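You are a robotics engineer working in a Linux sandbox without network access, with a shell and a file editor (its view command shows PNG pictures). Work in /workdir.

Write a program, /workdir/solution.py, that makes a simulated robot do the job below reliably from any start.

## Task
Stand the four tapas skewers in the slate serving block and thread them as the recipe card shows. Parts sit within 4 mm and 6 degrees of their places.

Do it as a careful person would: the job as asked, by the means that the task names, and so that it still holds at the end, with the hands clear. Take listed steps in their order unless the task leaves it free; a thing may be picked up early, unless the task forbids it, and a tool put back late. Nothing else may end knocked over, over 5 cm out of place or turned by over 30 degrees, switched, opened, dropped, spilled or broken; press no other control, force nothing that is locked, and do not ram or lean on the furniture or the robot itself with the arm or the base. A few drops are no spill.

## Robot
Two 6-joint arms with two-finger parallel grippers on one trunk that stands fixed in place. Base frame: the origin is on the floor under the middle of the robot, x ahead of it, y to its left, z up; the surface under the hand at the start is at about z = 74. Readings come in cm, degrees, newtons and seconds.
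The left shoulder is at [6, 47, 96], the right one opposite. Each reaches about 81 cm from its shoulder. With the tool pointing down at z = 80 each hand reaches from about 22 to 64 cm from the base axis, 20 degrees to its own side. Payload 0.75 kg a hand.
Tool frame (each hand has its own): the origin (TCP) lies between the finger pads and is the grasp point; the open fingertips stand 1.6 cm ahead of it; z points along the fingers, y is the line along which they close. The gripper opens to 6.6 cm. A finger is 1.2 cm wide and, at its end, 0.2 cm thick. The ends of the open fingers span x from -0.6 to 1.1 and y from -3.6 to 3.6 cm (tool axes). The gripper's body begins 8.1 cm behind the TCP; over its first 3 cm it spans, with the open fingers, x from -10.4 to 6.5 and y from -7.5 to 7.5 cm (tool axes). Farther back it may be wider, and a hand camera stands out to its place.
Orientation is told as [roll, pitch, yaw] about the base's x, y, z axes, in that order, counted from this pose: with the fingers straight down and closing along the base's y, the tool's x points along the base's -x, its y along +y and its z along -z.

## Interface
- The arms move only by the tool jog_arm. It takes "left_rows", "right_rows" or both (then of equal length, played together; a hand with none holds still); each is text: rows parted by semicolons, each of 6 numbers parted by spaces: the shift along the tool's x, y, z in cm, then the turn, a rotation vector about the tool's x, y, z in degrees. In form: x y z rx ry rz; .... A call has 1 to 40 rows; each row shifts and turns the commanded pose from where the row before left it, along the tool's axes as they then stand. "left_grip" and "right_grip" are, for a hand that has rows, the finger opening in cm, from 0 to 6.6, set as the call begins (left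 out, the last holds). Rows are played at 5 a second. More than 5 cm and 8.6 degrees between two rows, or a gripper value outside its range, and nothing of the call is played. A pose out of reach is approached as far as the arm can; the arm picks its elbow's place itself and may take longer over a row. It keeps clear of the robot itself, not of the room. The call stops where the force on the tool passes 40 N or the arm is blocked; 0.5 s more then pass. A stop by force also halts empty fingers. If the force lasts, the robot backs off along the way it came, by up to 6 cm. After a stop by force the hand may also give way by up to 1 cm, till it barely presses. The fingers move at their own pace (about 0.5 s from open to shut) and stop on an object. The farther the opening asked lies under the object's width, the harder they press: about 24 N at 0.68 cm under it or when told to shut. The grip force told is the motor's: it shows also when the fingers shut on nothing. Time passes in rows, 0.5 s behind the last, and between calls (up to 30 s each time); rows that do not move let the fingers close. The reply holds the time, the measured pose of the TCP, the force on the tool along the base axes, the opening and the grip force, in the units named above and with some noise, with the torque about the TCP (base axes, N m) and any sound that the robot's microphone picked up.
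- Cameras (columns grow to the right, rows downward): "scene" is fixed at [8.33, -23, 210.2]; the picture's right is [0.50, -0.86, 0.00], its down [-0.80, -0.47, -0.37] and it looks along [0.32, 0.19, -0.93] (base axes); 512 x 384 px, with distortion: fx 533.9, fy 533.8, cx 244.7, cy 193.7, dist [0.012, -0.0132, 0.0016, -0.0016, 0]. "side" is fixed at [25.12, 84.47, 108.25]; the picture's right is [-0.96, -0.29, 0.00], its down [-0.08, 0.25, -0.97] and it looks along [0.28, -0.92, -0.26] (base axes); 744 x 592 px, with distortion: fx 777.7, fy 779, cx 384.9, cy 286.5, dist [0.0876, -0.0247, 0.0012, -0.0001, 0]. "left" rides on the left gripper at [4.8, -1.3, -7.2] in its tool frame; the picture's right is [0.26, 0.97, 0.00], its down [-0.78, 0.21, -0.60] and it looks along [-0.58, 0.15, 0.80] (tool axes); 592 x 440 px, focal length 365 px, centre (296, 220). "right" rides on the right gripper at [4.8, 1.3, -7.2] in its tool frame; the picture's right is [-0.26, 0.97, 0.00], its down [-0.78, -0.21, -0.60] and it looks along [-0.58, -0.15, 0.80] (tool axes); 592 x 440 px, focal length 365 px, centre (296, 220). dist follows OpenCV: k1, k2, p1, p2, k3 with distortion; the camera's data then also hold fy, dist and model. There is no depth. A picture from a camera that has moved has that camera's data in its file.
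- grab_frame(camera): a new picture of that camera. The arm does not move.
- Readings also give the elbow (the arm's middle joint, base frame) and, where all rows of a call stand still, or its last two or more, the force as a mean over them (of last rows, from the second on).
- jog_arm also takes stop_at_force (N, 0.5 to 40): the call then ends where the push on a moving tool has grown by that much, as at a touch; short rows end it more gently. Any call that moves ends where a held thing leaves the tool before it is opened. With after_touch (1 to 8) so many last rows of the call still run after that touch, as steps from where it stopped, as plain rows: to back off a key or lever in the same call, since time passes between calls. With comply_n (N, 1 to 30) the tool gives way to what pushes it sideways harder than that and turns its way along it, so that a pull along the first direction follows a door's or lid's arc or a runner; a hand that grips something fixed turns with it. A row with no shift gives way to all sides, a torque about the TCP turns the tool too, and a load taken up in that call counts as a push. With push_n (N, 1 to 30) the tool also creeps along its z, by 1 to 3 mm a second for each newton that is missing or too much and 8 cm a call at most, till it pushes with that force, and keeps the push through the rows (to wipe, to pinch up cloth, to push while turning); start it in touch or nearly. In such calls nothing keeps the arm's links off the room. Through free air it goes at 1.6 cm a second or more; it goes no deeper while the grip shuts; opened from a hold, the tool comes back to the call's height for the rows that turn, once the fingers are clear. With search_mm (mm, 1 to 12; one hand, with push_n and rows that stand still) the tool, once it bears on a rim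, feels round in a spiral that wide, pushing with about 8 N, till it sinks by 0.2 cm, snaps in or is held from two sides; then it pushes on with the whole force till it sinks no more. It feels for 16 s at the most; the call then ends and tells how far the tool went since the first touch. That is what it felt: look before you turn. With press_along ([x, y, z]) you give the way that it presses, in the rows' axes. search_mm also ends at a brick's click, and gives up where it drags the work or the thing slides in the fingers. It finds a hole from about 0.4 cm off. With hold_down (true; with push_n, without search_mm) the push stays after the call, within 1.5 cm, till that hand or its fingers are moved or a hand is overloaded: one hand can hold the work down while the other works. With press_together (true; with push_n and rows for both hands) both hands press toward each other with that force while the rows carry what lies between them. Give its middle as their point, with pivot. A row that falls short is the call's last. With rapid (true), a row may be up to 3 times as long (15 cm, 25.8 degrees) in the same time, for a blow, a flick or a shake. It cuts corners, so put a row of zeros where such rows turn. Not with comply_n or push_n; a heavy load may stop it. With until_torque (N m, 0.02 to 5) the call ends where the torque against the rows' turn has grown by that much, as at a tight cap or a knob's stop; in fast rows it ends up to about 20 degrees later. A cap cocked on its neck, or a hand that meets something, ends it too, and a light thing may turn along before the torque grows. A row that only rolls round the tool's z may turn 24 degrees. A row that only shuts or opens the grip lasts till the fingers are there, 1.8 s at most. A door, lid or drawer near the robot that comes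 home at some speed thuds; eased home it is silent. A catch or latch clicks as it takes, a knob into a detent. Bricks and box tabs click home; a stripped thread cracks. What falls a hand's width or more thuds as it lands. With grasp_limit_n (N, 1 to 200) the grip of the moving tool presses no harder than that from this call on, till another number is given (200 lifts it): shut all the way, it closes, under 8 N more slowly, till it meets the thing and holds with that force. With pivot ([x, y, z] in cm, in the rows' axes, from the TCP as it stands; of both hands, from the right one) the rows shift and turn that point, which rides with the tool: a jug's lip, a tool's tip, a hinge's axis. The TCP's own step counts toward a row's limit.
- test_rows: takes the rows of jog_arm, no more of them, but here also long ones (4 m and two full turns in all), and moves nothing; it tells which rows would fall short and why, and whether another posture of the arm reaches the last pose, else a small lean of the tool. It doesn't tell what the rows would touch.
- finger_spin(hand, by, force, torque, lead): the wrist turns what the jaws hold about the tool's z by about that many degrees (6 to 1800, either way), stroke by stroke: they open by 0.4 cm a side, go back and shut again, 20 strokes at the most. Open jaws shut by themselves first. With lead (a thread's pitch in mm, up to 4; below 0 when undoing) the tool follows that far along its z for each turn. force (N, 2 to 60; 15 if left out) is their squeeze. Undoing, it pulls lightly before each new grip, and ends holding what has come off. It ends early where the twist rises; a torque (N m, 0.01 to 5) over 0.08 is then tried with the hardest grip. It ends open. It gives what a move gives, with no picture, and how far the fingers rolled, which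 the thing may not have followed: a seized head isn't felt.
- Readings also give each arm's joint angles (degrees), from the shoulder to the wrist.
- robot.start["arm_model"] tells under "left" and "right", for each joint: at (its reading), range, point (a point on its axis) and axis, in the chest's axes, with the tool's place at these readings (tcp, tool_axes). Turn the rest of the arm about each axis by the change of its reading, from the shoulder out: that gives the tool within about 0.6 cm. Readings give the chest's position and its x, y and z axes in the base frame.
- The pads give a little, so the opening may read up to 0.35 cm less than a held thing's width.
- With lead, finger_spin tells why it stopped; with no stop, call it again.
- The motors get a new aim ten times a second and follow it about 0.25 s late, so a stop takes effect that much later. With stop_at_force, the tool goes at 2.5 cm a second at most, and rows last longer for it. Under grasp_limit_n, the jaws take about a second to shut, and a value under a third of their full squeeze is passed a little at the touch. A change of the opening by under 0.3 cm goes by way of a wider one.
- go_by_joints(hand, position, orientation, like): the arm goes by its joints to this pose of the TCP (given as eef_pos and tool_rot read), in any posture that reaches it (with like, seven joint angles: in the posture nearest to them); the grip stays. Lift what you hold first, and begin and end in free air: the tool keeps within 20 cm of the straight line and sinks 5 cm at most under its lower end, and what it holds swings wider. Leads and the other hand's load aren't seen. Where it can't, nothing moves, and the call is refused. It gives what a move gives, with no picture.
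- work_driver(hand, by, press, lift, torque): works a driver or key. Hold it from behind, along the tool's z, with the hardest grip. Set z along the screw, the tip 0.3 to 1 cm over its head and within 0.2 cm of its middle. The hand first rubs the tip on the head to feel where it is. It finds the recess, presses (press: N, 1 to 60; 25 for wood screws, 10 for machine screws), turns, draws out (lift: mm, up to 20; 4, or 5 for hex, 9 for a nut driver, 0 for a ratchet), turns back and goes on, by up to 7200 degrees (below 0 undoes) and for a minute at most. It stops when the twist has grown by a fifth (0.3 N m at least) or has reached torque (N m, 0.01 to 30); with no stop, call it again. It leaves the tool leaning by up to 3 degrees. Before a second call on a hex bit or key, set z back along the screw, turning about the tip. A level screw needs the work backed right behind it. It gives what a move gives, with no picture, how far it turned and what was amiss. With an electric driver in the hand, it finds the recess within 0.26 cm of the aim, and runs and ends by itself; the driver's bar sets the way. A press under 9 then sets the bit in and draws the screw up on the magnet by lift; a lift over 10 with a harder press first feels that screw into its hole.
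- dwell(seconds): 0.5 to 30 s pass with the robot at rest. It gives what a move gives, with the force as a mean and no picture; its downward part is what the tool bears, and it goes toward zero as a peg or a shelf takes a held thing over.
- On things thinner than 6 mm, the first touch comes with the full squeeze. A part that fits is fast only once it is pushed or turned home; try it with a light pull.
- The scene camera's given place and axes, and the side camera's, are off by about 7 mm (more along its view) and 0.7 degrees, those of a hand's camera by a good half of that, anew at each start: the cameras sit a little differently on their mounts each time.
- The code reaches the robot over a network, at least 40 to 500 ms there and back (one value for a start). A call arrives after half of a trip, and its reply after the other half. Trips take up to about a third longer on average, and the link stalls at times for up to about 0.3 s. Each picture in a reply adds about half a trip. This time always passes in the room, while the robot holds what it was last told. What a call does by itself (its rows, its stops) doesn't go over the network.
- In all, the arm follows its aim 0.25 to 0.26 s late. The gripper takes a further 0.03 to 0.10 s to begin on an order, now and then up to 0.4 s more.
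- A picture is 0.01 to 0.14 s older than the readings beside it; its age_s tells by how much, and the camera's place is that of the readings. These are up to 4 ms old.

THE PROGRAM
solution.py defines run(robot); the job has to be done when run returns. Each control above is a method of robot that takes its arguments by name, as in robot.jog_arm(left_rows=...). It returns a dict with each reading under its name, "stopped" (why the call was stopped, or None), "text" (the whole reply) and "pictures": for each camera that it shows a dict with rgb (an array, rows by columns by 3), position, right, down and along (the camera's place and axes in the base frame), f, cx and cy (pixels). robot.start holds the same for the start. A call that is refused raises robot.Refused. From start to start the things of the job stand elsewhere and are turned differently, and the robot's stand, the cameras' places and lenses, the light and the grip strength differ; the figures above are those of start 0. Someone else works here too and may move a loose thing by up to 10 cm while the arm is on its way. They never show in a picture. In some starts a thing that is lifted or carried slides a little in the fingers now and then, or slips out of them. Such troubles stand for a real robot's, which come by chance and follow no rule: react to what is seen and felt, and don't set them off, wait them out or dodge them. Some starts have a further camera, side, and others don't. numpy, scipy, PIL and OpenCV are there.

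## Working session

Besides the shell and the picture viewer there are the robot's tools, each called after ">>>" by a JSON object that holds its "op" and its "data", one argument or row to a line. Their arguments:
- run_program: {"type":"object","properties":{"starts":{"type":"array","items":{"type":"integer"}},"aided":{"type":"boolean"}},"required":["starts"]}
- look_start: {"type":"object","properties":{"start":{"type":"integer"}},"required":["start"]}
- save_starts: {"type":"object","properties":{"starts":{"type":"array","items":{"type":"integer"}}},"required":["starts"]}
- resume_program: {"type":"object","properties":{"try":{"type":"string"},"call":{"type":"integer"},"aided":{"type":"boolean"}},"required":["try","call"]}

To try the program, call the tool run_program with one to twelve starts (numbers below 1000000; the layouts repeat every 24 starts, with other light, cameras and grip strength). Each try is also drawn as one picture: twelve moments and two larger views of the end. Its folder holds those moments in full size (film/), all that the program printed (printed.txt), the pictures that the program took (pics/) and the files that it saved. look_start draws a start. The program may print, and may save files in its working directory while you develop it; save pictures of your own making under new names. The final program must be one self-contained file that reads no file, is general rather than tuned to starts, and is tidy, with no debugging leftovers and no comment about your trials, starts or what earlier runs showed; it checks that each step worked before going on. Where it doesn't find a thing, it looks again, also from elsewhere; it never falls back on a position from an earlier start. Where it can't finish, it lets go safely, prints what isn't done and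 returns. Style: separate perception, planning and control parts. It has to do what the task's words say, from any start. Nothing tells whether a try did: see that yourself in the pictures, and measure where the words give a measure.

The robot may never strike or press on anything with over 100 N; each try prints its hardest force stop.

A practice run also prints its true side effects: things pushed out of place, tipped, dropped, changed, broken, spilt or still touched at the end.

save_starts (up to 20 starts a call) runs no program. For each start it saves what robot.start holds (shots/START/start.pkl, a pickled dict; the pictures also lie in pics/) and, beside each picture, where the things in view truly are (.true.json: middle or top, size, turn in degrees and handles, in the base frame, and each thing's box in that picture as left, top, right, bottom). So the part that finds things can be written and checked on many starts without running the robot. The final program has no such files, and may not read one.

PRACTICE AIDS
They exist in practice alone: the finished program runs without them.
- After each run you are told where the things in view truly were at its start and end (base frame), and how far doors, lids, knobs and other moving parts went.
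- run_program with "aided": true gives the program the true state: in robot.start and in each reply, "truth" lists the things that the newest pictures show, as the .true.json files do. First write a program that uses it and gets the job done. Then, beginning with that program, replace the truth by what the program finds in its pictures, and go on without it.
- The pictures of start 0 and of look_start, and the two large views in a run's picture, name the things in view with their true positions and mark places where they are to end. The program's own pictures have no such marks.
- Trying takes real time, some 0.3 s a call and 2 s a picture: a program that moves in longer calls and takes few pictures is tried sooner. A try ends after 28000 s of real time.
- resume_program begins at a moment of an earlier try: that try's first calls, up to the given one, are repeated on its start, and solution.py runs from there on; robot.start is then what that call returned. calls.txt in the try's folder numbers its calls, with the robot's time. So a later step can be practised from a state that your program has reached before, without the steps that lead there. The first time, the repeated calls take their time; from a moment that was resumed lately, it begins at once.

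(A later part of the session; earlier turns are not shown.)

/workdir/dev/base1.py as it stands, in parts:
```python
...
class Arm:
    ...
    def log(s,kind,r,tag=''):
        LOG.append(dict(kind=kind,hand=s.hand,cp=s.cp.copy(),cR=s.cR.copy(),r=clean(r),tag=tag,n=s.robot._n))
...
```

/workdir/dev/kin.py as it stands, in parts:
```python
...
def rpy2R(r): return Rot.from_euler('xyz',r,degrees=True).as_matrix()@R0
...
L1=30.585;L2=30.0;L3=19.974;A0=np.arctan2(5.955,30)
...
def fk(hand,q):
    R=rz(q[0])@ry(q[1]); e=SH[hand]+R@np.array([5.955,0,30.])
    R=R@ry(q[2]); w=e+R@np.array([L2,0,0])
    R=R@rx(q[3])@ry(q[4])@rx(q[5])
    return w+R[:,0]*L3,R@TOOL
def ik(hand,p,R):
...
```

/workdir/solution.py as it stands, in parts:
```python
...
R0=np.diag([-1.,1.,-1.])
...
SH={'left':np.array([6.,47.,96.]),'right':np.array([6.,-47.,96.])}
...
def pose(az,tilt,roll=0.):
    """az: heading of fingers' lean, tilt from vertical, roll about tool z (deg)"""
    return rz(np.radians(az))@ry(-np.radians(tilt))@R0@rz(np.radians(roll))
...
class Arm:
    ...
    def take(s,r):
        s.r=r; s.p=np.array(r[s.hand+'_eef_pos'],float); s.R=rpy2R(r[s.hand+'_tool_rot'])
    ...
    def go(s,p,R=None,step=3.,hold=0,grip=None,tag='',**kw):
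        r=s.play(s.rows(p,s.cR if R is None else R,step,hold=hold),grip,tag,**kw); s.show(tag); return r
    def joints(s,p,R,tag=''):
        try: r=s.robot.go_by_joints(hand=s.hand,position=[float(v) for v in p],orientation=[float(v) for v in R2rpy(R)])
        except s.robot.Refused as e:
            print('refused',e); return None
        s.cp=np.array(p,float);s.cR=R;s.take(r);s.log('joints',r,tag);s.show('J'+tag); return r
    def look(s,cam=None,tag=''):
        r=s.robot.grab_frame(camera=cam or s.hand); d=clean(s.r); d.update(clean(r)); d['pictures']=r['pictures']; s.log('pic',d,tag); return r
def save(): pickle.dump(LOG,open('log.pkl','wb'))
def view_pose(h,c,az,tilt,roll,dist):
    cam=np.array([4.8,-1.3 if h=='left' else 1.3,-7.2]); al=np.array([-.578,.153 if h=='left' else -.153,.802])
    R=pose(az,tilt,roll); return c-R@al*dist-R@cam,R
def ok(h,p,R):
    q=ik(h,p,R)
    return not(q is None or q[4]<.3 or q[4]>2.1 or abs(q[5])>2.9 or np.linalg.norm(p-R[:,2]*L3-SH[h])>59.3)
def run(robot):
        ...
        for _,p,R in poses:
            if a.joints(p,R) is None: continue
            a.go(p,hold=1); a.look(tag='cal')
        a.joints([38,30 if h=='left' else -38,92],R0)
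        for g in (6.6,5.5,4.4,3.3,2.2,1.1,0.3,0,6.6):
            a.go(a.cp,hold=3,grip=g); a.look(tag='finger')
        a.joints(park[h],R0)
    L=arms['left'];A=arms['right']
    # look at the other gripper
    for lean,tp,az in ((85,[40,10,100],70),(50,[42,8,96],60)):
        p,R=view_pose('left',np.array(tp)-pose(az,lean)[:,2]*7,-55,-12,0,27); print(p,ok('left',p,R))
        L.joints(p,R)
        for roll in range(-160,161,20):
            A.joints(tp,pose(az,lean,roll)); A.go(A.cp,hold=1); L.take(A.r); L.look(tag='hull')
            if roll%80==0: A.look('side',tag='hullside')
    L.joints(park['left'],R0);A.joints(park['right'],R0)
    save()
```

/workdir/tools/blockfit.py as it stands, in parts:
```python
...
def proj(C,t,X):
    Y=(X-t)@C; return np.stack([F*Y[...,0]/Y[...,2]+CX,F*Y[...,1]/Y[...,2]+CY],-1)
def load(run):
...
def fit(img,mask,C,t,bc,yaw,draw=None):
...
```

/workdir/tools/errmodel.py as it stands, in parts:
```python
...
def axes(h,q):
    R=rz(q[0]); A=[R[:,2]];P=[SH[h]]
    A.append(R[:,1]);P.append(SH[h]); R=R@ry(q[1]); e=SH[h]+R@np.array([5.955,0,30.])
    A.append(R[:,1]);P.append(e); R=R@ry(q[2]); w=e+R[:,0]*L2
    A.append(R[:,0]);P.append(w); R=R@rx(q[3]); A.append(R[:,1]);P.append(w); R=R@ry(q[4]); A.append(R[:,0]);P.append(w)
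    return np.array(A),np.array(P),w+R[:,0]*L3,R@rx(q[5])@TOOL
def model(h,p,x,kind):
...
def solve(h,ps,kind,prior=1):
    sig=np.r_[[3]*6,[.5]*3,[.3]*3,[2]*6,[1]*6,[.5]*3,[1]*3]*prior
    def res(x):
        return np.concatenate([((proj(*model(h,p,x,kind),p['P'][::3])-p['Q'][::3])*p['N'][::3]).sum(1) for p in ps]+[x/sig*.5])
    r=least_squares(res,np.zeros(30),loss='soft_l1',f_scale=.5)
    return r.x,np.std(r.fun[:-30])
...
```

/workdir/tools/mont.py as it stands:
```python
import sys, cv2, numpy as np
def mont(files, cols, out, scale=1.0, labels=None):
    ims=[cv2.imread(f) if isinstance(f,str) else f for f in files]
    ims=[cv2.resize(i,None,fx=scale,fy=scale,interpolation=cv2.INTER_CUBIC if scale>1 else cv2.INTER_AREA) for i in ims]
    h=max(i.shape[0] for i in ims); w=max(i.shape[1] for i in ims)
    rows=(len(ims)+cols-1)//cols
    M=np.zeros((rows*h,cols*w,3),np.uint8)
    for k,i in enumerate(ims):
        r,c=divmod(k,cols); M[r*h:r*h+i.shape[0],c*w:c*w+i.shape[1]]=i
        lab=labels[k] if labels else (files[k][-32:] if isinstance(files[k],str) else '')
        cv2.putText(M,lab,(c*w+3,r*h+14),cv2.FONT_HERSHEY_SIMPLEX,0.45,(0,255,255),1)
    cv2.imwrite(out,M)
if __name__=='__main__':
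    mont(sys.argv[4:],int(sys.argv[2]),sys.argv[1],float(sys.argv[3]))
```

```bash
cd /workdir; python3 - <<'E'
import sys; sys.path.insert(0,'tools')
from blockfit import *
from mont import mont
P=load('runs/006_start17')
f=[p['file'] for p in P if p['e']['tag']=='finger']
g=lambda im:(255*(im/255.)**.55).astype(np.uint8)
s=[g(cv2.imread(p['file'])[0:330,200:650]) for p in P if p['e']['tag']=='hullside']
mont([g(cv2.imread(x)) for x in (f[9],f[12],f[14],f[16])]+[cv2.resize(x,(592,440)) for x in s[5:9]],4,'view/a.png',.85,['']*8)
print([p['e']['r'][p['cam']+'_grip_width'] for p in P if p['e']['tag']=='finger'])
E
```

```text
[6.62, 5.48, 4.37, 3.32, 2.22, 1.1, 0.2, 0.02, 6.59, 6.6, 5.5, 4.41, 3.3, 2.21, 1.1, 0.21, 0.0, 6.6]
```

View /workdir/view/a.png

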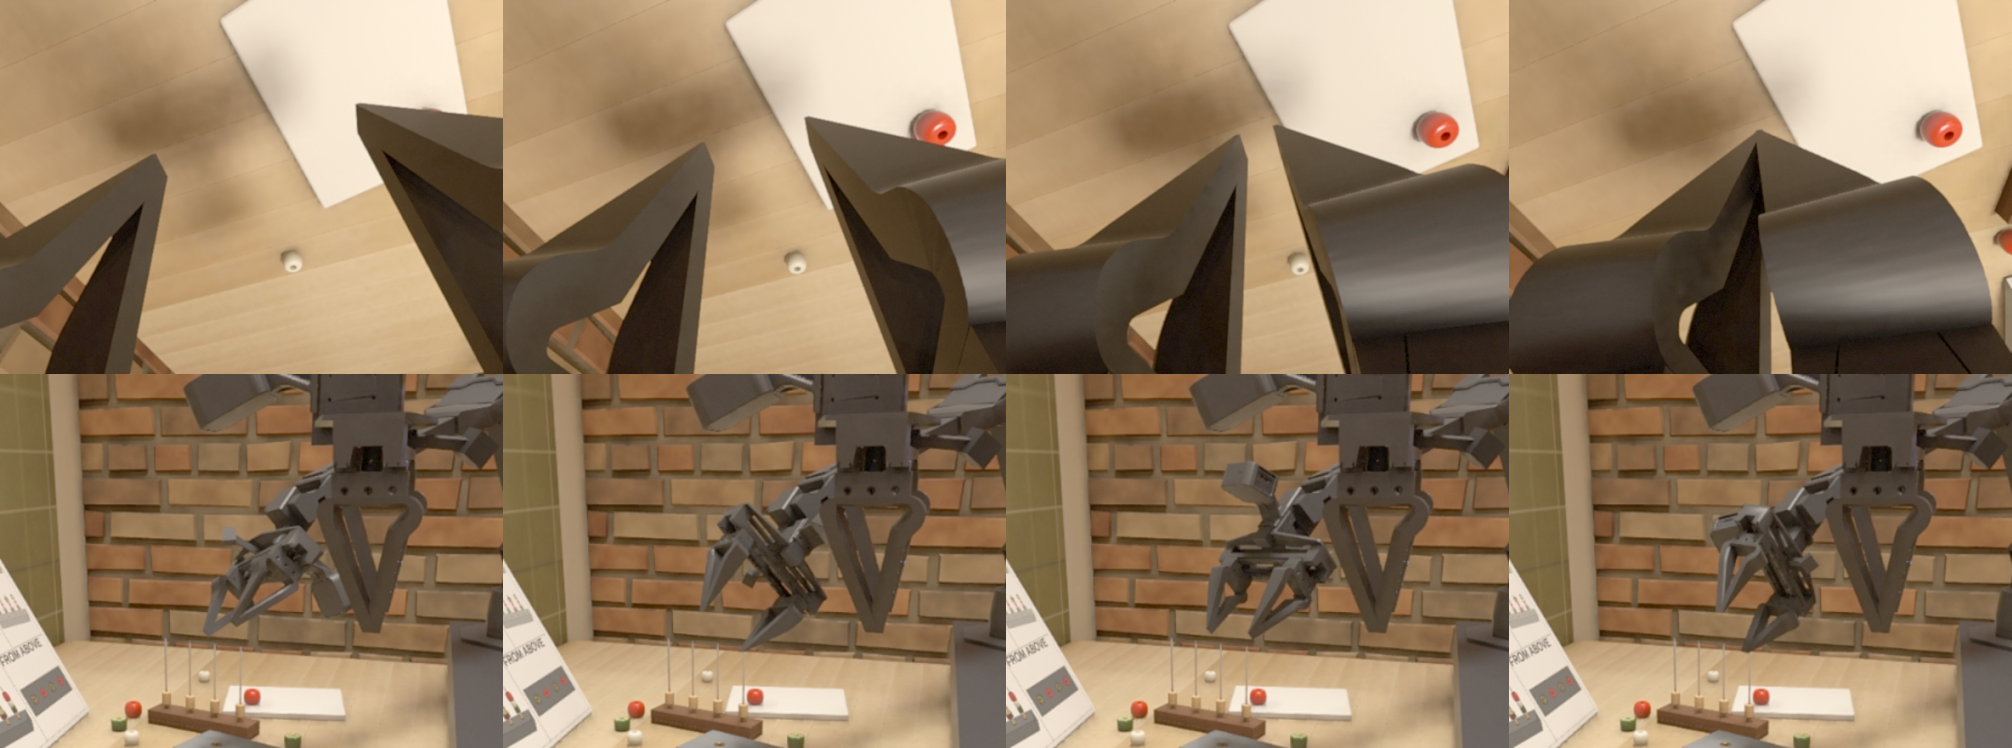

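```bash
cd /workdir; python3 - <<'E'
s=open('solution.py').read()
i=s.index("    # look at the other gripper")
s=s[:i]+'''    L.joints([30,26,108],pose(-52,8)); L.go(L.cp,hold=1); L.look(tag='bg')
    for lean,tp,az in ((88,[50,6,96],45),(45,[47,4,90],45)):
        if lean<60: A.joints(np.array(tp)+[0,0,5],pose(az,lean,80))
        for roll in (range(-160,161,20) if lean>60 else range(80,-81,-20)):
            A.joints(np.array(tp)+[0,0,0 if lean>60 else 2],pose(az,lean,roll)); A.go(A.cp,hold=1); L.take(A.r); L.look(tag='hull')
    A.joints([35,-10,102],R0)
    L.joints(park['left'],R0);A.joints(park['right'],R0)
    S=[t for t in T if 'skewer' in t['name']]
    for t in T:
        if 'slate' in t['name'] or ('skewer' in t['name'] and t is not S[0]): continue
        c=np.array(t['centre']); h='left' if c[1]>0 else 'right'; a=arms[h]
        near=min(np.linalg.norm(c[:2]-np.array(s['centre'][:2])) for s in S)
        if 'skewer' not in t['name'] and near<20: continue
        az=np.degrees(np.arctan2(c[1]-SH[h][1],c[0]-6))
        ps=[]
        for da,tilt,roll in ((0,30,0),(0,5,0),(30,-15,0),(0,25,160)):
            if 'skewer' in t['name']:
                p,R=view_pose(h,c,az+da,tilt,roll,19); p[2]=max(p[2],91)
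            else: p,R=view_pose(h,c,az+da,tilt,roll,17 if roll else 14); p[2]=max(p[2],81 if roll else 79.5)
            if ok(h,p,R) and ok(h,p*[1,1,0]+[0,0,92],R): ps.append((p,R))
        for p,R in ps:
            if a.joints(p*[1,1,0]+[0,0,92],R) is None: continue
            a.go(p,hold=1); a.look(tag='close'); a.go(p*[1,1,0]+[0,0,92])
        a.joints(park[h],R0)
    save()
'''
open('solution.py','w').write(s)
E
```

```text
(no output)
```

>>> {"op": "run_program", "data": {
  "starts": [10],
  "aided": true
}}

```text
start 10: the program ran to its end; ended at 246 s after 262 calls; force stops 0; side effects: none; picture: runs/007_start10/film.png
truly, at the start (base frame, cm): slate serving block middle [43.0, -1.4, 75.7], turned -143.0 degrees; tapas skewer middle [42.5, -21.8, 80.9], turned -71.0 degrees; chorizo slice middle [45.1, 17.1, 75.8], turned -58.0 degrees; manchego cube middle [60.7, 28.4, 75.0], turned -30.0 degrees; green olive middle [34.0, 17.5, 76.4], turned 134.0 degrees; tapas skewer middle [46.5, -20.5, 80.9], turned -71.0 degrees; gherkin chunk middle [62.5, -13.8, 74.9], turned -154.0 degrees; pearl onion middle [66.9, -25.5, 74.9], turned -64.0 degrees; cherry tomato middle [63.9, -35.0, 75.2], turned -28.0 degrees; tapas skewer middle [50.5, -19.2, 80.9], turned -71.0 degrees; chorizo slice middle [64.0, -5.6, 74.6], turned 142.0 degrees; manchego cube middle [68.1, 8.7, 75.0], turned 124.0 degrees; green olive middle [57.1, 17.8, 75.0], turned -76.0 degrees; tapas skewer middle [54.5, -17.8, 80.9], turned -71.0 degrees; gherkin chunk middle [55.0, -37.4, 76.1], turned 168.0 degrees; pearl onion middle [43.7, -49.8, 74.9], turned -147.0 degrees
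truly, at the end (base frame, cm): slate serving block middle [43.0, -1.4, 75.7], turned -143.0 degrees; tapas skewer middle [42.5, -21.8, 80.9], turned -71.0 degrees; chorizo slice middle [45.1, 17.1, 75.8], turned -58.0 degrees; manchego cube middle [60.7, 28.4, 75.0], turned -30.0 degrees; green olive middle [34.0, 17.5, 76.4], turned 134.0 degrees; tapas skewer middle [46.5, -20.5, 80.9], turned -71.0 degrees; gherkin chunk middle [62.5, -13.8, 74.9], turned -154.0 degrees; pearl onion middle [66.9, -25.5, 74.9], turned -64.0 degrees; cherry tomato middle [63.9, -35.0, 75.2], turned -28.0 degrees; tapas skewer middle [50.5, -19.2, 80.9], turned -71.0 degrees; chorizo slice middle [64.0, -5.6, 74.6], turned 142.0 degrees; manchego cube middle [68.1, 8.7, 75.0], turned 124.0 degrees; green olive middle [57.1, 17.8, 75.0], turned -76.0 degrees; tapas skewer middle [54.5, -17.8, 80.9], turned -71.0 degrees; gherkin chunk middle [55.0, -37.4, 76.1], turned 168.0 degrees; pearl onion middle [43.7, -49.8, 74.9], turned -147.0 degrees
```

```bash
cd /workdir; python3 - <<'E'
import sys; sys.path.insert(0,'tools')
from blockfit import *
from mont import mont
P=load('runs/007_start10')
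g=lambda im:(255*(im/255.)**.7).astype(np.uint8)
f=[p['file'] for p in P if p['e']['tag']=='hull']
mont([g(cv2.imread(x)) for x in f[0:17:3]+f[17::4][:2]],4,'view/a.png',.8,['']*8)
f=[p['file'] for p in P if p['e']['tag']=='close']
print(len(f))
mont([cv2.imread(x)[130:330,196:396][::-1,::-1].copy() for x in f],7,'view/b.png',1.4,[x[-13:] for x in f])
E
```

```text
14
```

View /workdir/view/a.png

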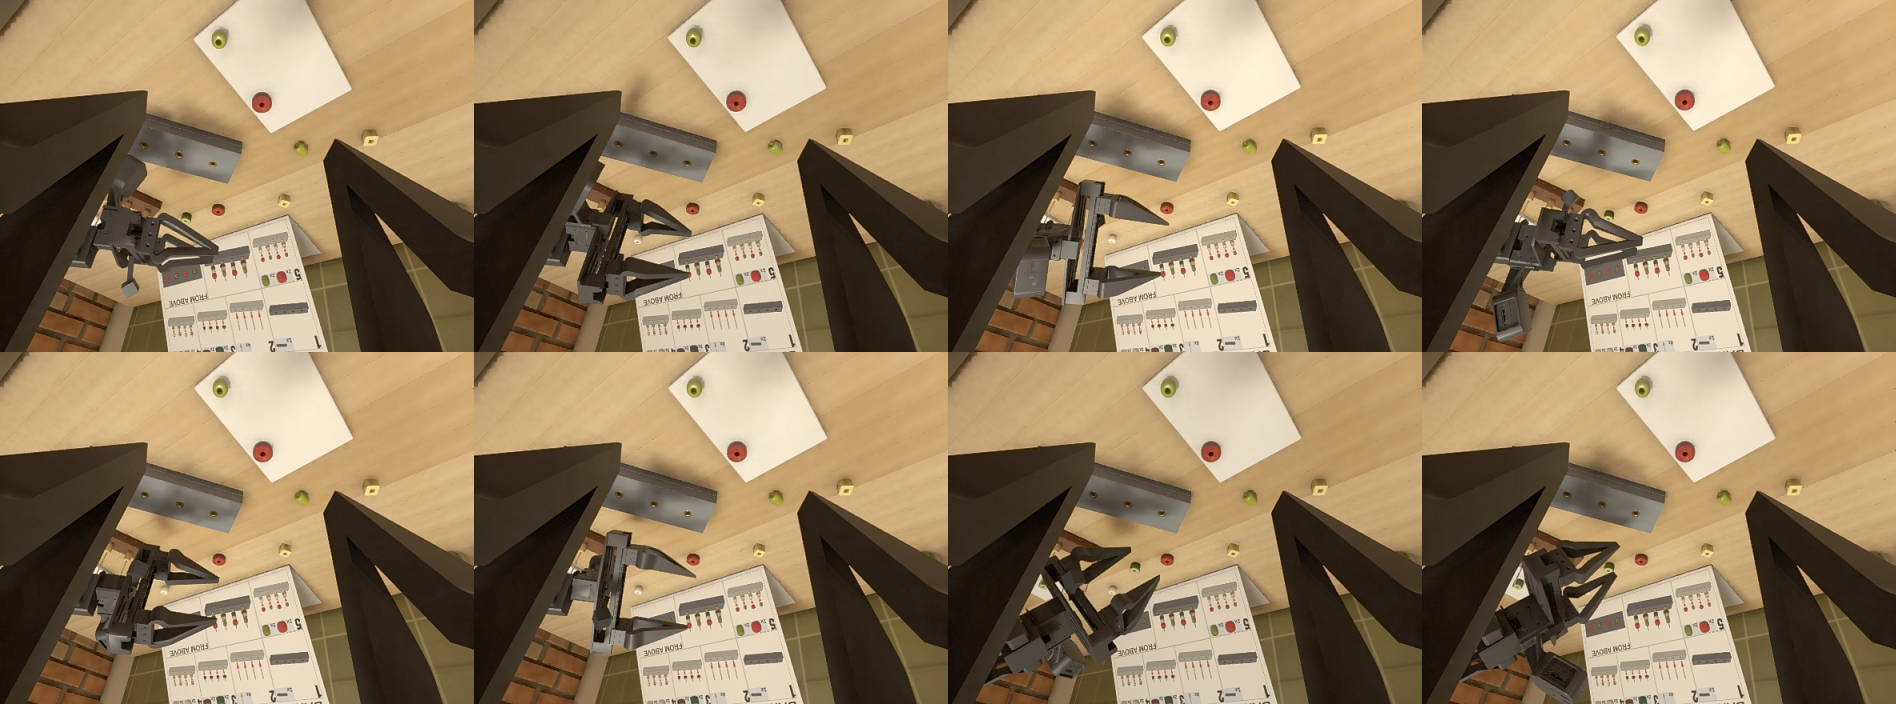

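View /workdir/view/b.png

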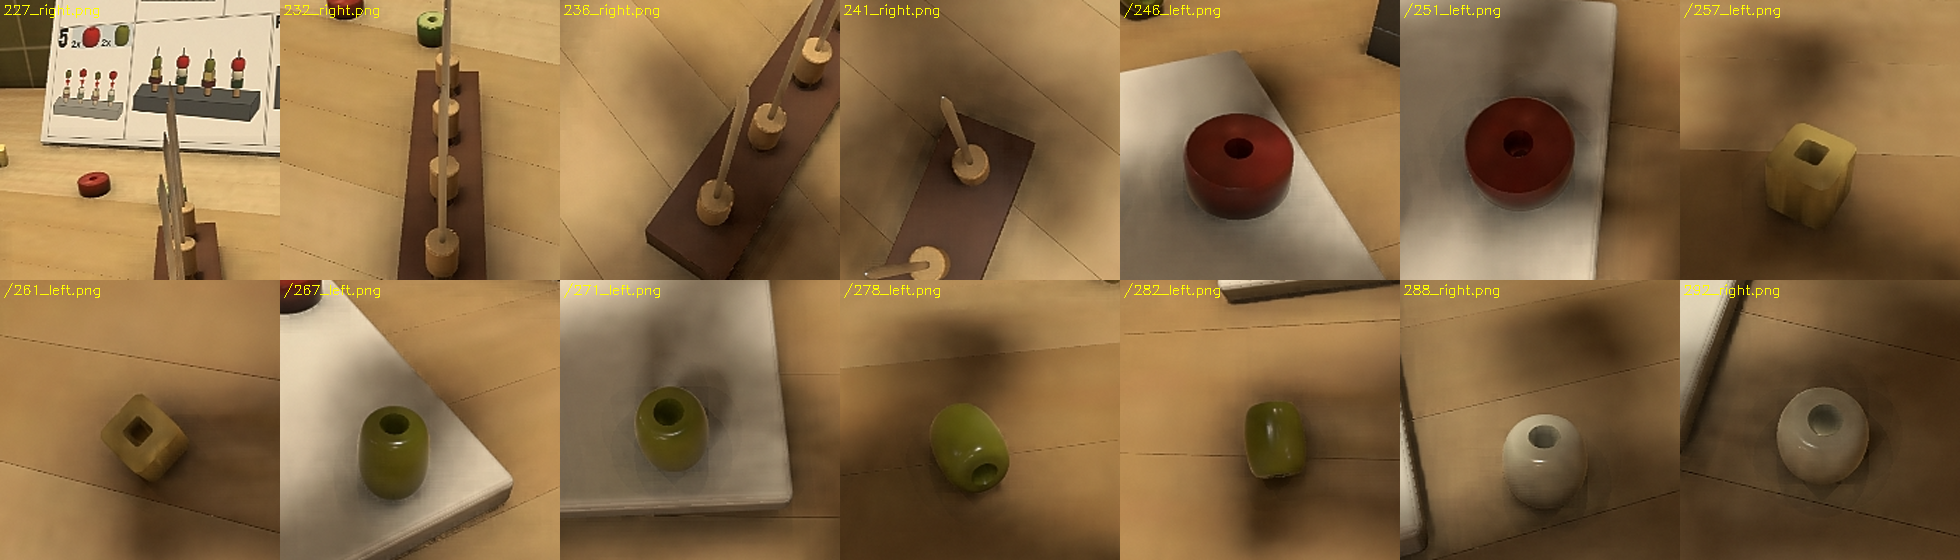

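```bash
cd /workdir; cat > tools/calrun.py <<'E'
import sys; sys.path.insert(0,'tools')
from errmodel import *
def calrun(run,kind='jb'):
    pics=load(run); B=[t for e in pics for t in e['e']['r']['truth'] if 'slate' in t['name']][0]; X={}
    for h in ('left','right'):
        al=[p for p in pics if p['cam']==h]
        for p in al:
            r=p['e']['r']; p['q']=ik(h,np.array(r[h+'_eef_pos']),rpy2R(r[h+'_tool_rot'])); p['ax']=axes(h,p['q'])
        ps=[p for p in al if p['e']['tag'] in('cal','','small')]; ims=[cv2.imread(p['file']) for p in ps]
        mask=cv2.dilate((np.percentile(np.array(ims[:16]).max(3),80,axis=0)<75).astype(np.uint8),np.ones((7,7)))>0
        x=np.zeros(30)
        for it in range(3):
            for p,im in zip(ps,ims):
                try: C,t,P,Q,N,sd,fr=fit(im,mask,*model(h,p,x,kind),np.array(B['centre']),B['yaw']); p.update(P=P,Q=Q,N=N,fr=fr)
                except Exception: p.update(fr=0)
            good=[p for p in ps if p['fr']>.93 and len(p['P'])>120]
            x,sd=solve(h,good,kind)
        print(h,len(good),sd,x[:12],x[24:27]); X[h]=x
        for p in al: p['Ct'],p['tt']=model(h,p,x,kind)
    pickle.dump((pics,X),open(run+'/cal.pkl','wb'))
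if __name__=='__main__': calrun(sys.argv[1])
E
python3 tools/calrun.py runs/007_start10 & python3 tools/calrun.py runs/006_start17; wait
cat > tools/carve.py <<'E'
import sys; sys.path.insert(0,'tools')
from errmodel import *
pics,X=pickle.load(open('runs/007_start10/cal.pkl','rb'))
bg=cv2.imread([p for p in pics if p['e']['tag']=='bg'][0]['file']).astype(np.float32)
s=.2;xs=np.arange(-12,8,s);ys=np.arange(-9,9,s);zs=np.arange(-18,3,s)
G=np.stack(np.meshgrid(xs,ys,zs,indexing='ij'),-1).reshape(-1,3).astype(np.float32); cnt=np.zeros(len(G),int)
for p in pics:
    if p['e']['tag']!='hull': continue
    im=cv2.imread(p['file']).astype(np.float32)
    free=((np.abs(im-bg).max(2)<18)&(bg.max(2)>95))|((im[...,2]>1.6*im[...,0])&(im[...,2]>75))
    r=p['e']['r']; q=ik('right',np.array(r['right_eef_pos']),rpy2R(r['right_tool_rot'])); x=X['right']
    tp,R=fk('right',q+np.radians(x[:6])); tp=tp+x[24:27]
    u=proj(p['Ct'],p['tt'],G@R.T+tp).round().astype(int); ok=(u>=0).all(1)&(u[:,0]<592)&(u[:,1]<440)
    cnt[ok]+=free[u[ok,1],u[ok,0]]
V=(cnt<2).reshape(len(xs),len(ys),len(zs)); np.save('view/vox.npy',V)
out=[]
for A,hs,vs in ((V.sum(1).T,xs,zs),(V.sum(0).T,ys,zs),(V[:,:,zs>-11].sum(2).T,xs,ys)):
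    I=cv2.cvtColor(cv2.resize(np.where(A>0,170-np.minimum(A*4,170),255).astype(np.uint8),None,fx=6,fy=6,interpolation=0),8)
    for k in range(-20,20,2):
        c=int((k-hs[0])/s*6+3); cv2.line(I,(c,0),(c,700),(255,150,0) if k else (0,0,255),1); cv2.putText(I,str(k),(c+2,12),0,.45,(0,0,255))
        c=int((k-vs[0])/s*6+3); cv2.line(I,(0,c),(700,c),(255,150,0) if k else (0,0,255),1); cv2.putText(I,str(k),(0,c-2),0,.45,(0,0,255))
    out.append(I)
from mont import mont
mont(out,3,'view/a.png',1,['']*3)
E
python3 tools/carve.py
```

```text
left 8 0.5582931864384653 [-0.26 -0.01  0.16  0.16 -0.06 -0.22 -0.08 -0.04  0.03  0.85 -0.34 -0.84] [ 0.31 -0.01  0.22]
right 10 0.6902561492762873 [-0.96 -0.02  0.    3.25  0.1   2.21  0.46 -0.36 -0.21  0.22 -0.03 -0.3 ] [ 0.23 -0.05  0.25]
left 11 2.649553165962534 [ 0.15  0.29 -0.07 -0.67 -2.75 -2.53 -0.03 -0.11  0.01  0.08 -0.19 -0.47] [-0.68  0.14  0.26]
right 8 2.057209008614063 [-0.03 -0.08 -0.13 -0.04 -1.9  -1.49 -0.16  0.19  0.04 -0.97 -0.32  1.32] [-0.93  0.11  0.16]
```

View /workdir/view/a.png

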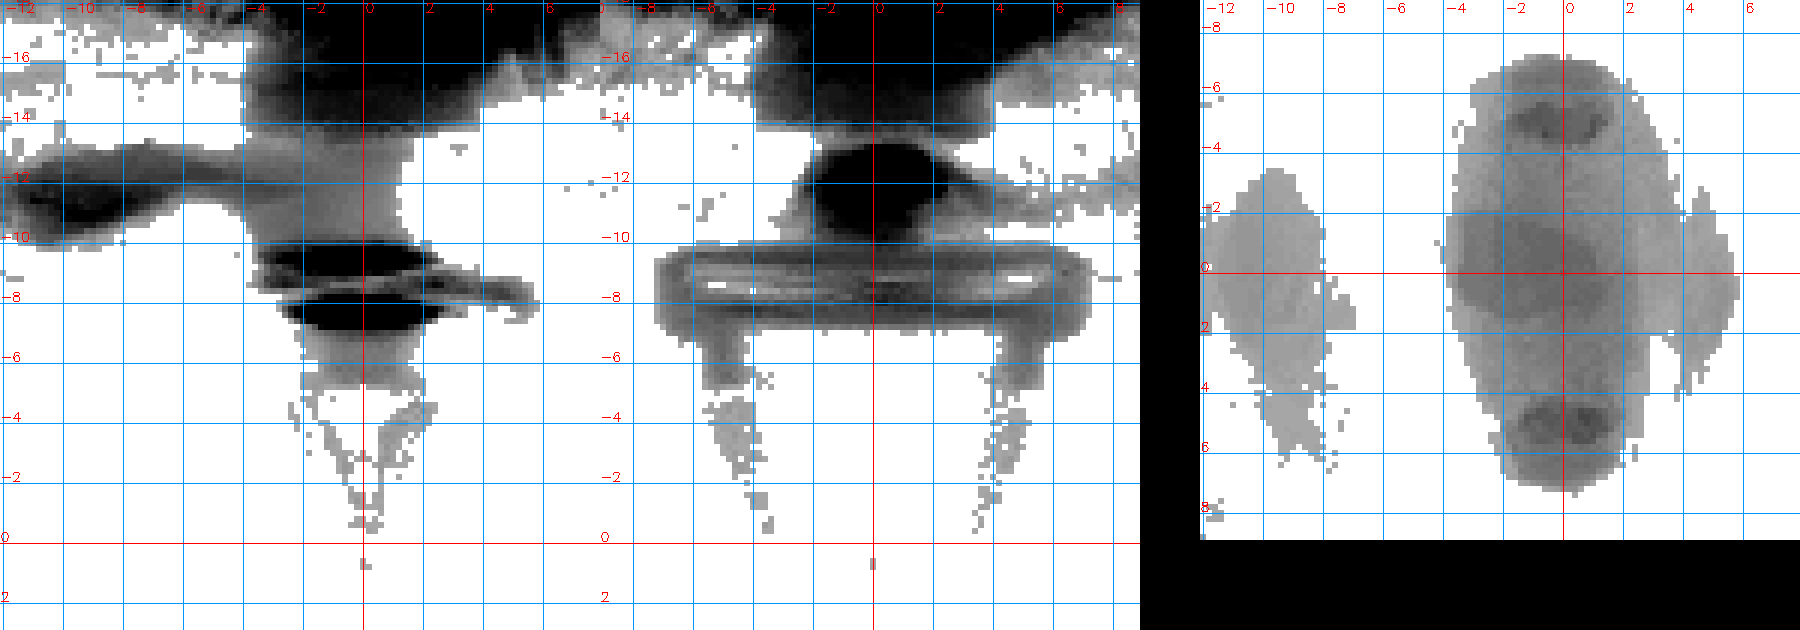

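```bash
cd /workdir; python3 - <<'E'
import sys; sys.path.insert(0,'tools')
from blockfit import *
from mont import mont
P=load('runs/006_start17')
f=[p['file'] for p in P if p['e']['tag']=='finger']
g=lambda im:(255*(np.clip(im/170.,0,1))**.6).astype(np.uint8)
def grid(im):
    im=cv2.resize(im,None,fx=1.6,fy=1.6,interpolation=cv2.INTER_CUBIC)
    for x in range(0,592,50): cv2.line(im,(int(x*1.6),0),(int(x*1.6),8),(255,0,0)); cv2.putText(im,str(x),(int(x*1.6),22),0,.45,(255,0,0))
    for y in range(0,440,50): cv2.line(im,(0,int(y*1.6)),(8,int(y*1.6)),(255,0,0)); cv2.putText(im,str(y),(9,int(y*1.6)+4),0,.45,(255,0,0))
    return im
mont([grid(g(cv2.imread(x))) for x in (f[9],f[13])],2,'view/a.png',1,['']*8)
E
```

```text
(no output)
```

View /workdir/view/a.png

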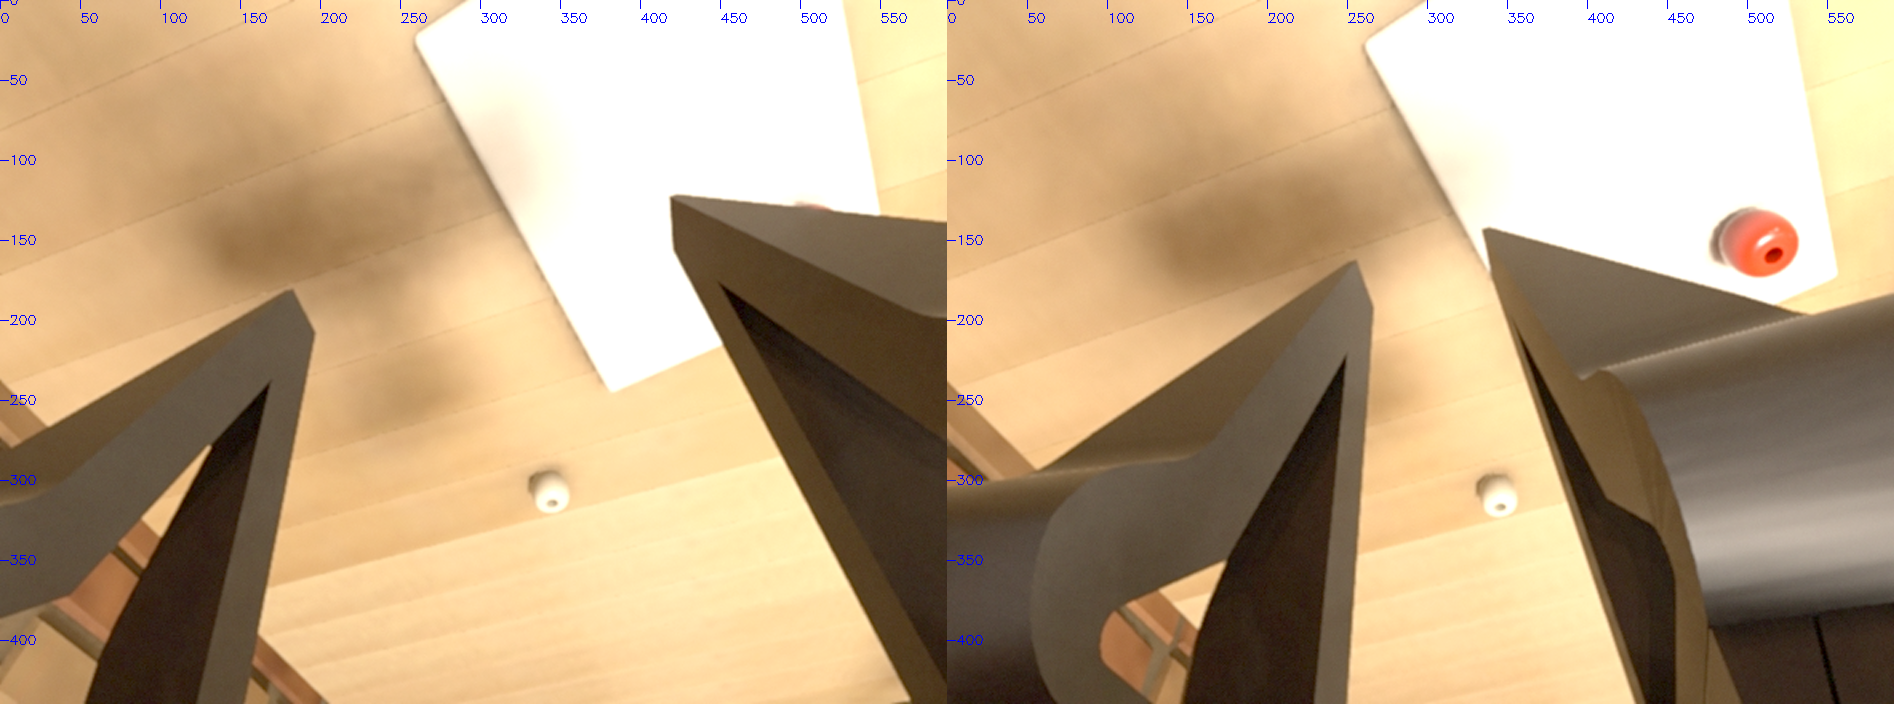

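```bash
cd /workdir; cat > tools/fingerfit.py <<'E'
import sys; sys.path.insert(0,'tools')
from blockfit import *
def mount(r,h,cam):
    R=rpy2R(r[h+'_tool_rot']); C=np.c_[cam['right'],cam['down'],cam['along']]; u,s,v=np.linalg.svd(R.T@C)
    return u@v,R.T@(np.array(cam['position'])-r[h+'_eef_pos'])
P=load('runs/006_start17'); p=[p for p in P if p['e']['tag']=='finger'][9]
C,t=mount(p['e']['r'],'right',p['e']['r']['cams']['right'])
def tri(obs):
    r=least_squares(lambda X:np.concatenate([proj(C,t,np.array([X[0],s*(X[1]+w/2),X[2]]))-u for s,w,u in obs]),[0,0,0.]); return r.x,np.abs(r.fun).max()
print('A',tri([(-1,6.6,(183,181)),(1,6.6,(419,123)),(-1,2.21,(256,163)),(1,2.21,(335,143))]))
print('B',tri([(-1,6.6,(197,208)),(1,6.6,(421,156)),(-1,2.21,(266,190)),(1,2.21,(339,172))]))
print('apex',tri([(-1,6.6,(170,236)),(1,6.6,(449,176)),(-1,2.21,(250,219)),(1,2.21,(357,208))]))
print('A2',tri([(-1,6.6,(30,312)),(1,6.6,(568,196)),(-1,2.21,(160,284)),(1,2.21,(399,236))]))
def line(obs,X0,z):
    def res(X):
        o=[]
        for s,w,u in obs:
            a,b=[proj(C,t,np.array([Y[0],s*(Y[1]+w/2),Y[2]])) for Y in (X0,[X[0],X[1],z])]; d=(b-a)/np.linalg.norm(b-a); o.append(d[0]*(u-a)[1]-d[1]*(u-a)[0])
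        return o
    r=least_squares(res,[0,.5]); return r.x,np.abs(r.fun).max()
A=tri([(-1,6.6,(183,181)),(1,6.6,(419,123)),(-1,2.21,(256,163)),(1,2.21,(335,143))])[0];B=tri([(-1,6.6,(197,208)),(1,6.6,(421,156)),(-1,2.21,(266,190)),(1,2.21,(339,172))])[0]
print('B2',line([(-1,6.6,(153,440)),(1,6.6,(571,440)),(-1,2.21,(250,440)),(1,2.21,(432,440))],B,-4))
print('O',line([(-1,6.6,(8,280)),(1,6.6,(592,138)),(-1,2.21,(56,293)),(1,2.21,(538,196))],A+[0,.08,0],-3))
print(t)
# edge-based refinement over many cameras
cams=[]
for run in ('runs/006_start17','runs/007_start10'):
    P=load(run)
    for h in ('left','right'):
        ps=[p for p in P if p['e']['tag']=='finger' and p['cam']==h]
        cams.append((mount(ps[0]['e']['r'],h,ps[0]['e']['r']['cams'][h]),[(cv2.imread(p['file']),p['e']['r'][h+'_grip_width']) for p in ps[:5]],h))
for s in range(24):
    st=pickle.load(open(f'shots/{s}/start.pkl','rb'))
    for h in ('left','right'): cams.append((mount(st,h,st['pictures'][h]),[(st['pictures'][h]['rgb'][...,::-1],st[h+'_grip_width'])],h))
g=np.array([.75,0,1.6, -.45,0,1.6, -1.9,.5, .08,1.9,2.1, -.0,0,0])
def segs(g):
    A=g[0:3];B=g[3:6];B2=np.array([g[6],g[7],-4]);A1=A+[0,g[8],0];O=np.array([g[9],g[10],-3.])
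    return [(A,B,.2,.8,8),(B,B2,.04,.9,30),(A1,O,.05,.6,24)]
def pts(g,w):
    o=[];d=[]
    for s in (-1,1):
        for a,b,l,h,n in segs(g):
            X=a+(b-a)*np.linspace(l,h,n)[:,None]; o.append((X+[0,w/2,0])*[1,s,1]); d.append(np.tile((b-a)*[1,s,1],(n,1)))
    return np.concatenate(o),np.concatenate(d)
g[:3]=A;g[3:6]=B;g[6:8]=line([(-1,6.6,(153,440)),(1,6.6,(571,440)),(-1,2.21,(250,440)),(1,2.21,(432,440))],B,-4)[0];g[9:11]=line([(-1,6.6,(8,280)),(1,6.6,(592,138)),(-1,2.21,(56,293)),(1,2.21,(538,196))],A+[0,.08,0],-3)[0]
def cam(c,m): return c[0][0]@Rot.from_rotvec(np.radians(m[:3])).as_matrix(),c[0][1]+m[3:]
def meas(c,m,rad):
    out=[]
    for im,w in c[1]:
        I=cv2.GaussianBlur(im.astype(np.float32).mean(2),(0,0),.8); X,D=pts(g,w); u=proj(*cam(c,m),X); d=proj(*cam(c,m),X+D*.01)-u; n=d[:,::-1]*[-1,1]/np.linalg.norm(d,axis=1)[:,None]
        cen=proj(*cam(c,m),np.c_[0*X[:,0]+.2,np.sign(X[:,1])*(w/2+.3),0*X[:,0]]); n*=np.sign(((u-cen)*n).sum(1))[:,None]
        s=np.arange(-rad,rad+.1,.5);S=u[:,None]+s[None,:,None]*n[:,None]; V=map_coordinates(I,[S[...,1],S[...,0]],order=1,cval=np.nan); G=gaussian_filter1d(np.gradient(V,axis=1),1,axis=1)
        ok=np.isfinite(G).all(1); G=np.nan_to_num(G); k=(G*(np.nan_to_num(V)<140)*(np.roll(np.nan_to_num(V),5,1)<70))[:,1:-1].argmax(1)+1;i=np.arange(len(X)); off=s[k]+np.clip(.25*(G[i,k-1]-G[i,k+1])/np.minimum(G[i,k-1]-2*G[i,k]+G[i,k+1],-1e-6),-.5,.5); ok&=G[i,k]>4
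        out.append((w,ok,u+off[:,None]*n,n))
    return out
def res(c,m,g,M): return np.concatenate([((proj(*cam(c,m),pts(g,w)[0])-q)*n).sum(1)[ok] for w,ok,q,n in M])
ms=np.zeros((len(cams),6)); sig=np.array([.3,.3,.3,.3,.3,.3])
for it,rad in enumerate((45,25,10,5,4,4)):
    Ms=[meas(c,m,rad) for c,m in zip(cams,ms)]
    for k,c in enumerate(cams): ms[k]=least_squares(lambda m:np.r_[res(c,m,g,Ms[k]),m/sig*2],ms[k],loss='soft_l1',f_scale=max(rad/10,.5)).x
    if it>=2:
      for _ in range(6):
        H=np.eye(14)*1e-3;b=np.zeros(14);keep=[]
        for k,c in enumerate(cams):
            r=res(c,ms[k],g,Ms[k]);Jm=np.array([(res(c,ms[k]+e*1e-4,g,Ms[k])-r)/1e-4 for e in np.eye(6)]).T;Jg=np.array([(res(c,ms[k],g+e*1e-4,Ms[k])-r)/1e-4 for e in np.eye(14)]).T
            W=1/(1+(r/.5)**2);Hm=Jm.T@(Jm*W[:,None])+np.diag(4/sig**2);Hc=Jm.T@(Jg*W[:,None]);bm=Jm.T@(W*r)+4*ms[k]/sig**2
            H+=Jg.T@(Jg*W[:,None])-Hc.T@np.linalg.solve(Hm,Hc);b+=Jg.T@(W*r)-Hc.T@np.linalg.solve(Hm,bm);keep.append((Hm,Hc,bm))
        dg=-np.linalg.solve(H,b);g=g+dg
        for k,(Hm,Hc,bm) in enumerate(keep): ms[k]-=np.linalg.solve(Hm,bm+Hc@dg)
np.set_printoptions(precision=3)
print(g[:11]); print('rms',np.array([np.median(np.abs(res(c,m,g,M))) for c,m,M in zip(cams,ms,Ms)]).round(2)); print(ms[:4]); print(ms.mean(0),ms.std(0))
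E
python3 tools/fingerfit.py
```

```text
A (array([0.48, 0.06, 2.  ]), np.float64(1.8063647395430849))
B (array([-0.41,  0.01,  1.89]), np.float64(2.249759676244082))
apex (array([-0.23,  0.26,  0.21]), np.float64(8.695607692042046))
A2 (array([ 1.57,  0.61, -3.45]), np.float64(6.920492914394572))
B2 (array([-2.63,  0.65]), np.float64(1.3353717713702622))
O (array([1.56, 2.34]), np.float64(2.8502428857659314))
[ 4.87  1.22 -7.22]
[ 0.797  0.     1.66  -0.171 -0.008  1.65  -2.194  0.551  0.216  1.754  2.201]
rms [0.26 0.11 0.19 0.18 0.16 0.11 0.09 0.11 0.12 0.1  0.12 0.17 0.13 0.08 0.13 0.09 0.15 0.13 0.09 0.26 0.08 0.13 0.11 0.08 0.09 0.13 0.09 0.09 0.1  0.1  0.07 0.14 0.1  0.12 0.07 0.07 0.15 0.07 0.09
 0.09 0.1  0.23 0.1  0.12 0.08 0.09 0.07 0.12 0.09 0.09 0.11 0.13]
[[-0.09   0.084  0.003  0.727 -0.258 -0.747]
 [ 0.277 -0.373  0.067  0.16   0.024 -0.147]
 [-0.147  0.188 -0.207  0.006 -0.016 -0.158]
 [-0.223  0.174 -0.117 -0.871 -0.258  1.126]]
[-0.003  0.015  0.004  0.    -0.039  0.   ] [0.115 0.134 0.203 0.405 0.23  0.465]
```

```bash
cd /workdir
cat > tools/colors.py <<'E'
import sys,json,glob,cv2,numpy as np
def feats(im):
    l=np.log(im.astype(np.float32)+6); return np.dstack([l[...,1],l[...,2]-l[...,1],l[...,1]-l[...,0]])
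def wood(f):
    m=(f[...,0]>4.1)&(f[...,1]>.08)&(f[...,1]<.6)&(f[...,2]>.25)&(f[...,2]<.9); return np.median(f[m],0),m
S={};W=[]
for s in range(24):
    for c in ('left','right','side'):
        im=cv2.imread(f'shots/{s}/pics/000_{c}.png'); f=feats(im); w,m=wood(f if c!='side' else f[330:]); W.append(w)
        ff=(f if c!='side' else f[330:])[m]; S.setdefault('wood',[]).append(ff[::1500]-w)
        for t in json.load(open(f'shots/{s}/pics/000_{c}.true.json'))['things']:
            if 'box' not in t or 'skewer' in t['name']: continue
            l,tp,r,b=t['box']
            if min(r-l,b-tp)<14 or (max(r-l,b-tp)>1.3*min(r-l,b-tp) and 'slate' not in t['name']): continue
            y,x=np.mgrid[tp:b,l:r]; k=((x-(l+r)/2+.5)/(r-l))**2+((y-(tp+b)/2+.5)/(b-tp))**2<(.33 if 'slate' not in t['name'] else .12)**2
            v=f[tp:b,l:r][k]-w; S.setdefault(t['name'],[]).append(v[np.random.permutation(len(v))[:40]])
W=np.array(W);print(W.mean(0),W.std(0),W.min(0),W.max(0))
col={'wood':(0,140,255),'slate serving block':(255,0,0),'chorizo slice':(120,0,120),'manchego cube':(0,210,210),'green olive':(0,120,120),'gherkin chunk':(0,200,0),'pearl onion':(130,130,130),'cherry tomato':(0,0,255)}
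I=np.full((700,1900,3),255,np.uint8)
for k in np.arange(-1,2.1,.25):
    cv2.line(I,(int(200+k*330),0),(int(200+k*330),700),(220,220,220));cv2.putText(I,str(k),(int(200+k*330),12),0,.4,0); cv2.line(I,(0,int(450-k*330)),(900,int(450-k*330)),(220,220,220));cv2.putText(I,str(k),(0,int(450-k*330)),0,.4,0)
for k in np.arange(-3,1.1,.5): cv2.line(I,(950,int(150-k*180)),(1900,int(150-k*180)),(220,220,220));cv2.putText(I,str(k),(950,int(150-k*180)),0,.4,0)
for n,v in S.items():
    v=np.concatenate(v); print(n,len(v),v.mean(0).round(2),v.std(0).round(2))
    for L,a,b in v[np.random.permutation(len(v))[:1800]]:
        cv2.circle(I,(int(200+a*330),int(450-b*330)),1,col[n],-1); cv2.circle(I,(int(1200+a*330),int(150-L*180)),1,col[n],-1)
cv2.imwrite('view/a.png',I)
E
python3 tools/colors.py
```

```text
[4.8742323 0.2206535 0.3779296] [0.10242999 0.03275357 0.04556275] [4.59512    0.12429762 0.27593136] [5.220356   0.31449318 0.49643707]
wood 6217 [-0.06  0.    0.01] [0.21 0.03 0.05]
slate serving block 2760 [-0.46 -0.17 -0.27] [0.53 0.09 0.18]
chorizo slice 3160 [-1.24  0.78 -0.03] [0.5  0.29 0.16]
manchego cube 3400 [-0.17 -0.02  0.25] [0.4  0.06 0.18]
gherkin chunk 2840 [-0.47 -0.26  0.29] [0.57 0.07 0.19]
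pearl onion 2680 [ 0.12 -0.13 -0.17] [0.34 0.04 0.07]
cherry tomato 1640 [-1.27  1.14  0.16] [0.52 0.37 0.24]
green olive 2120 [-0.43 -0.15  0.67] [0.36 0.05 0.34]
```

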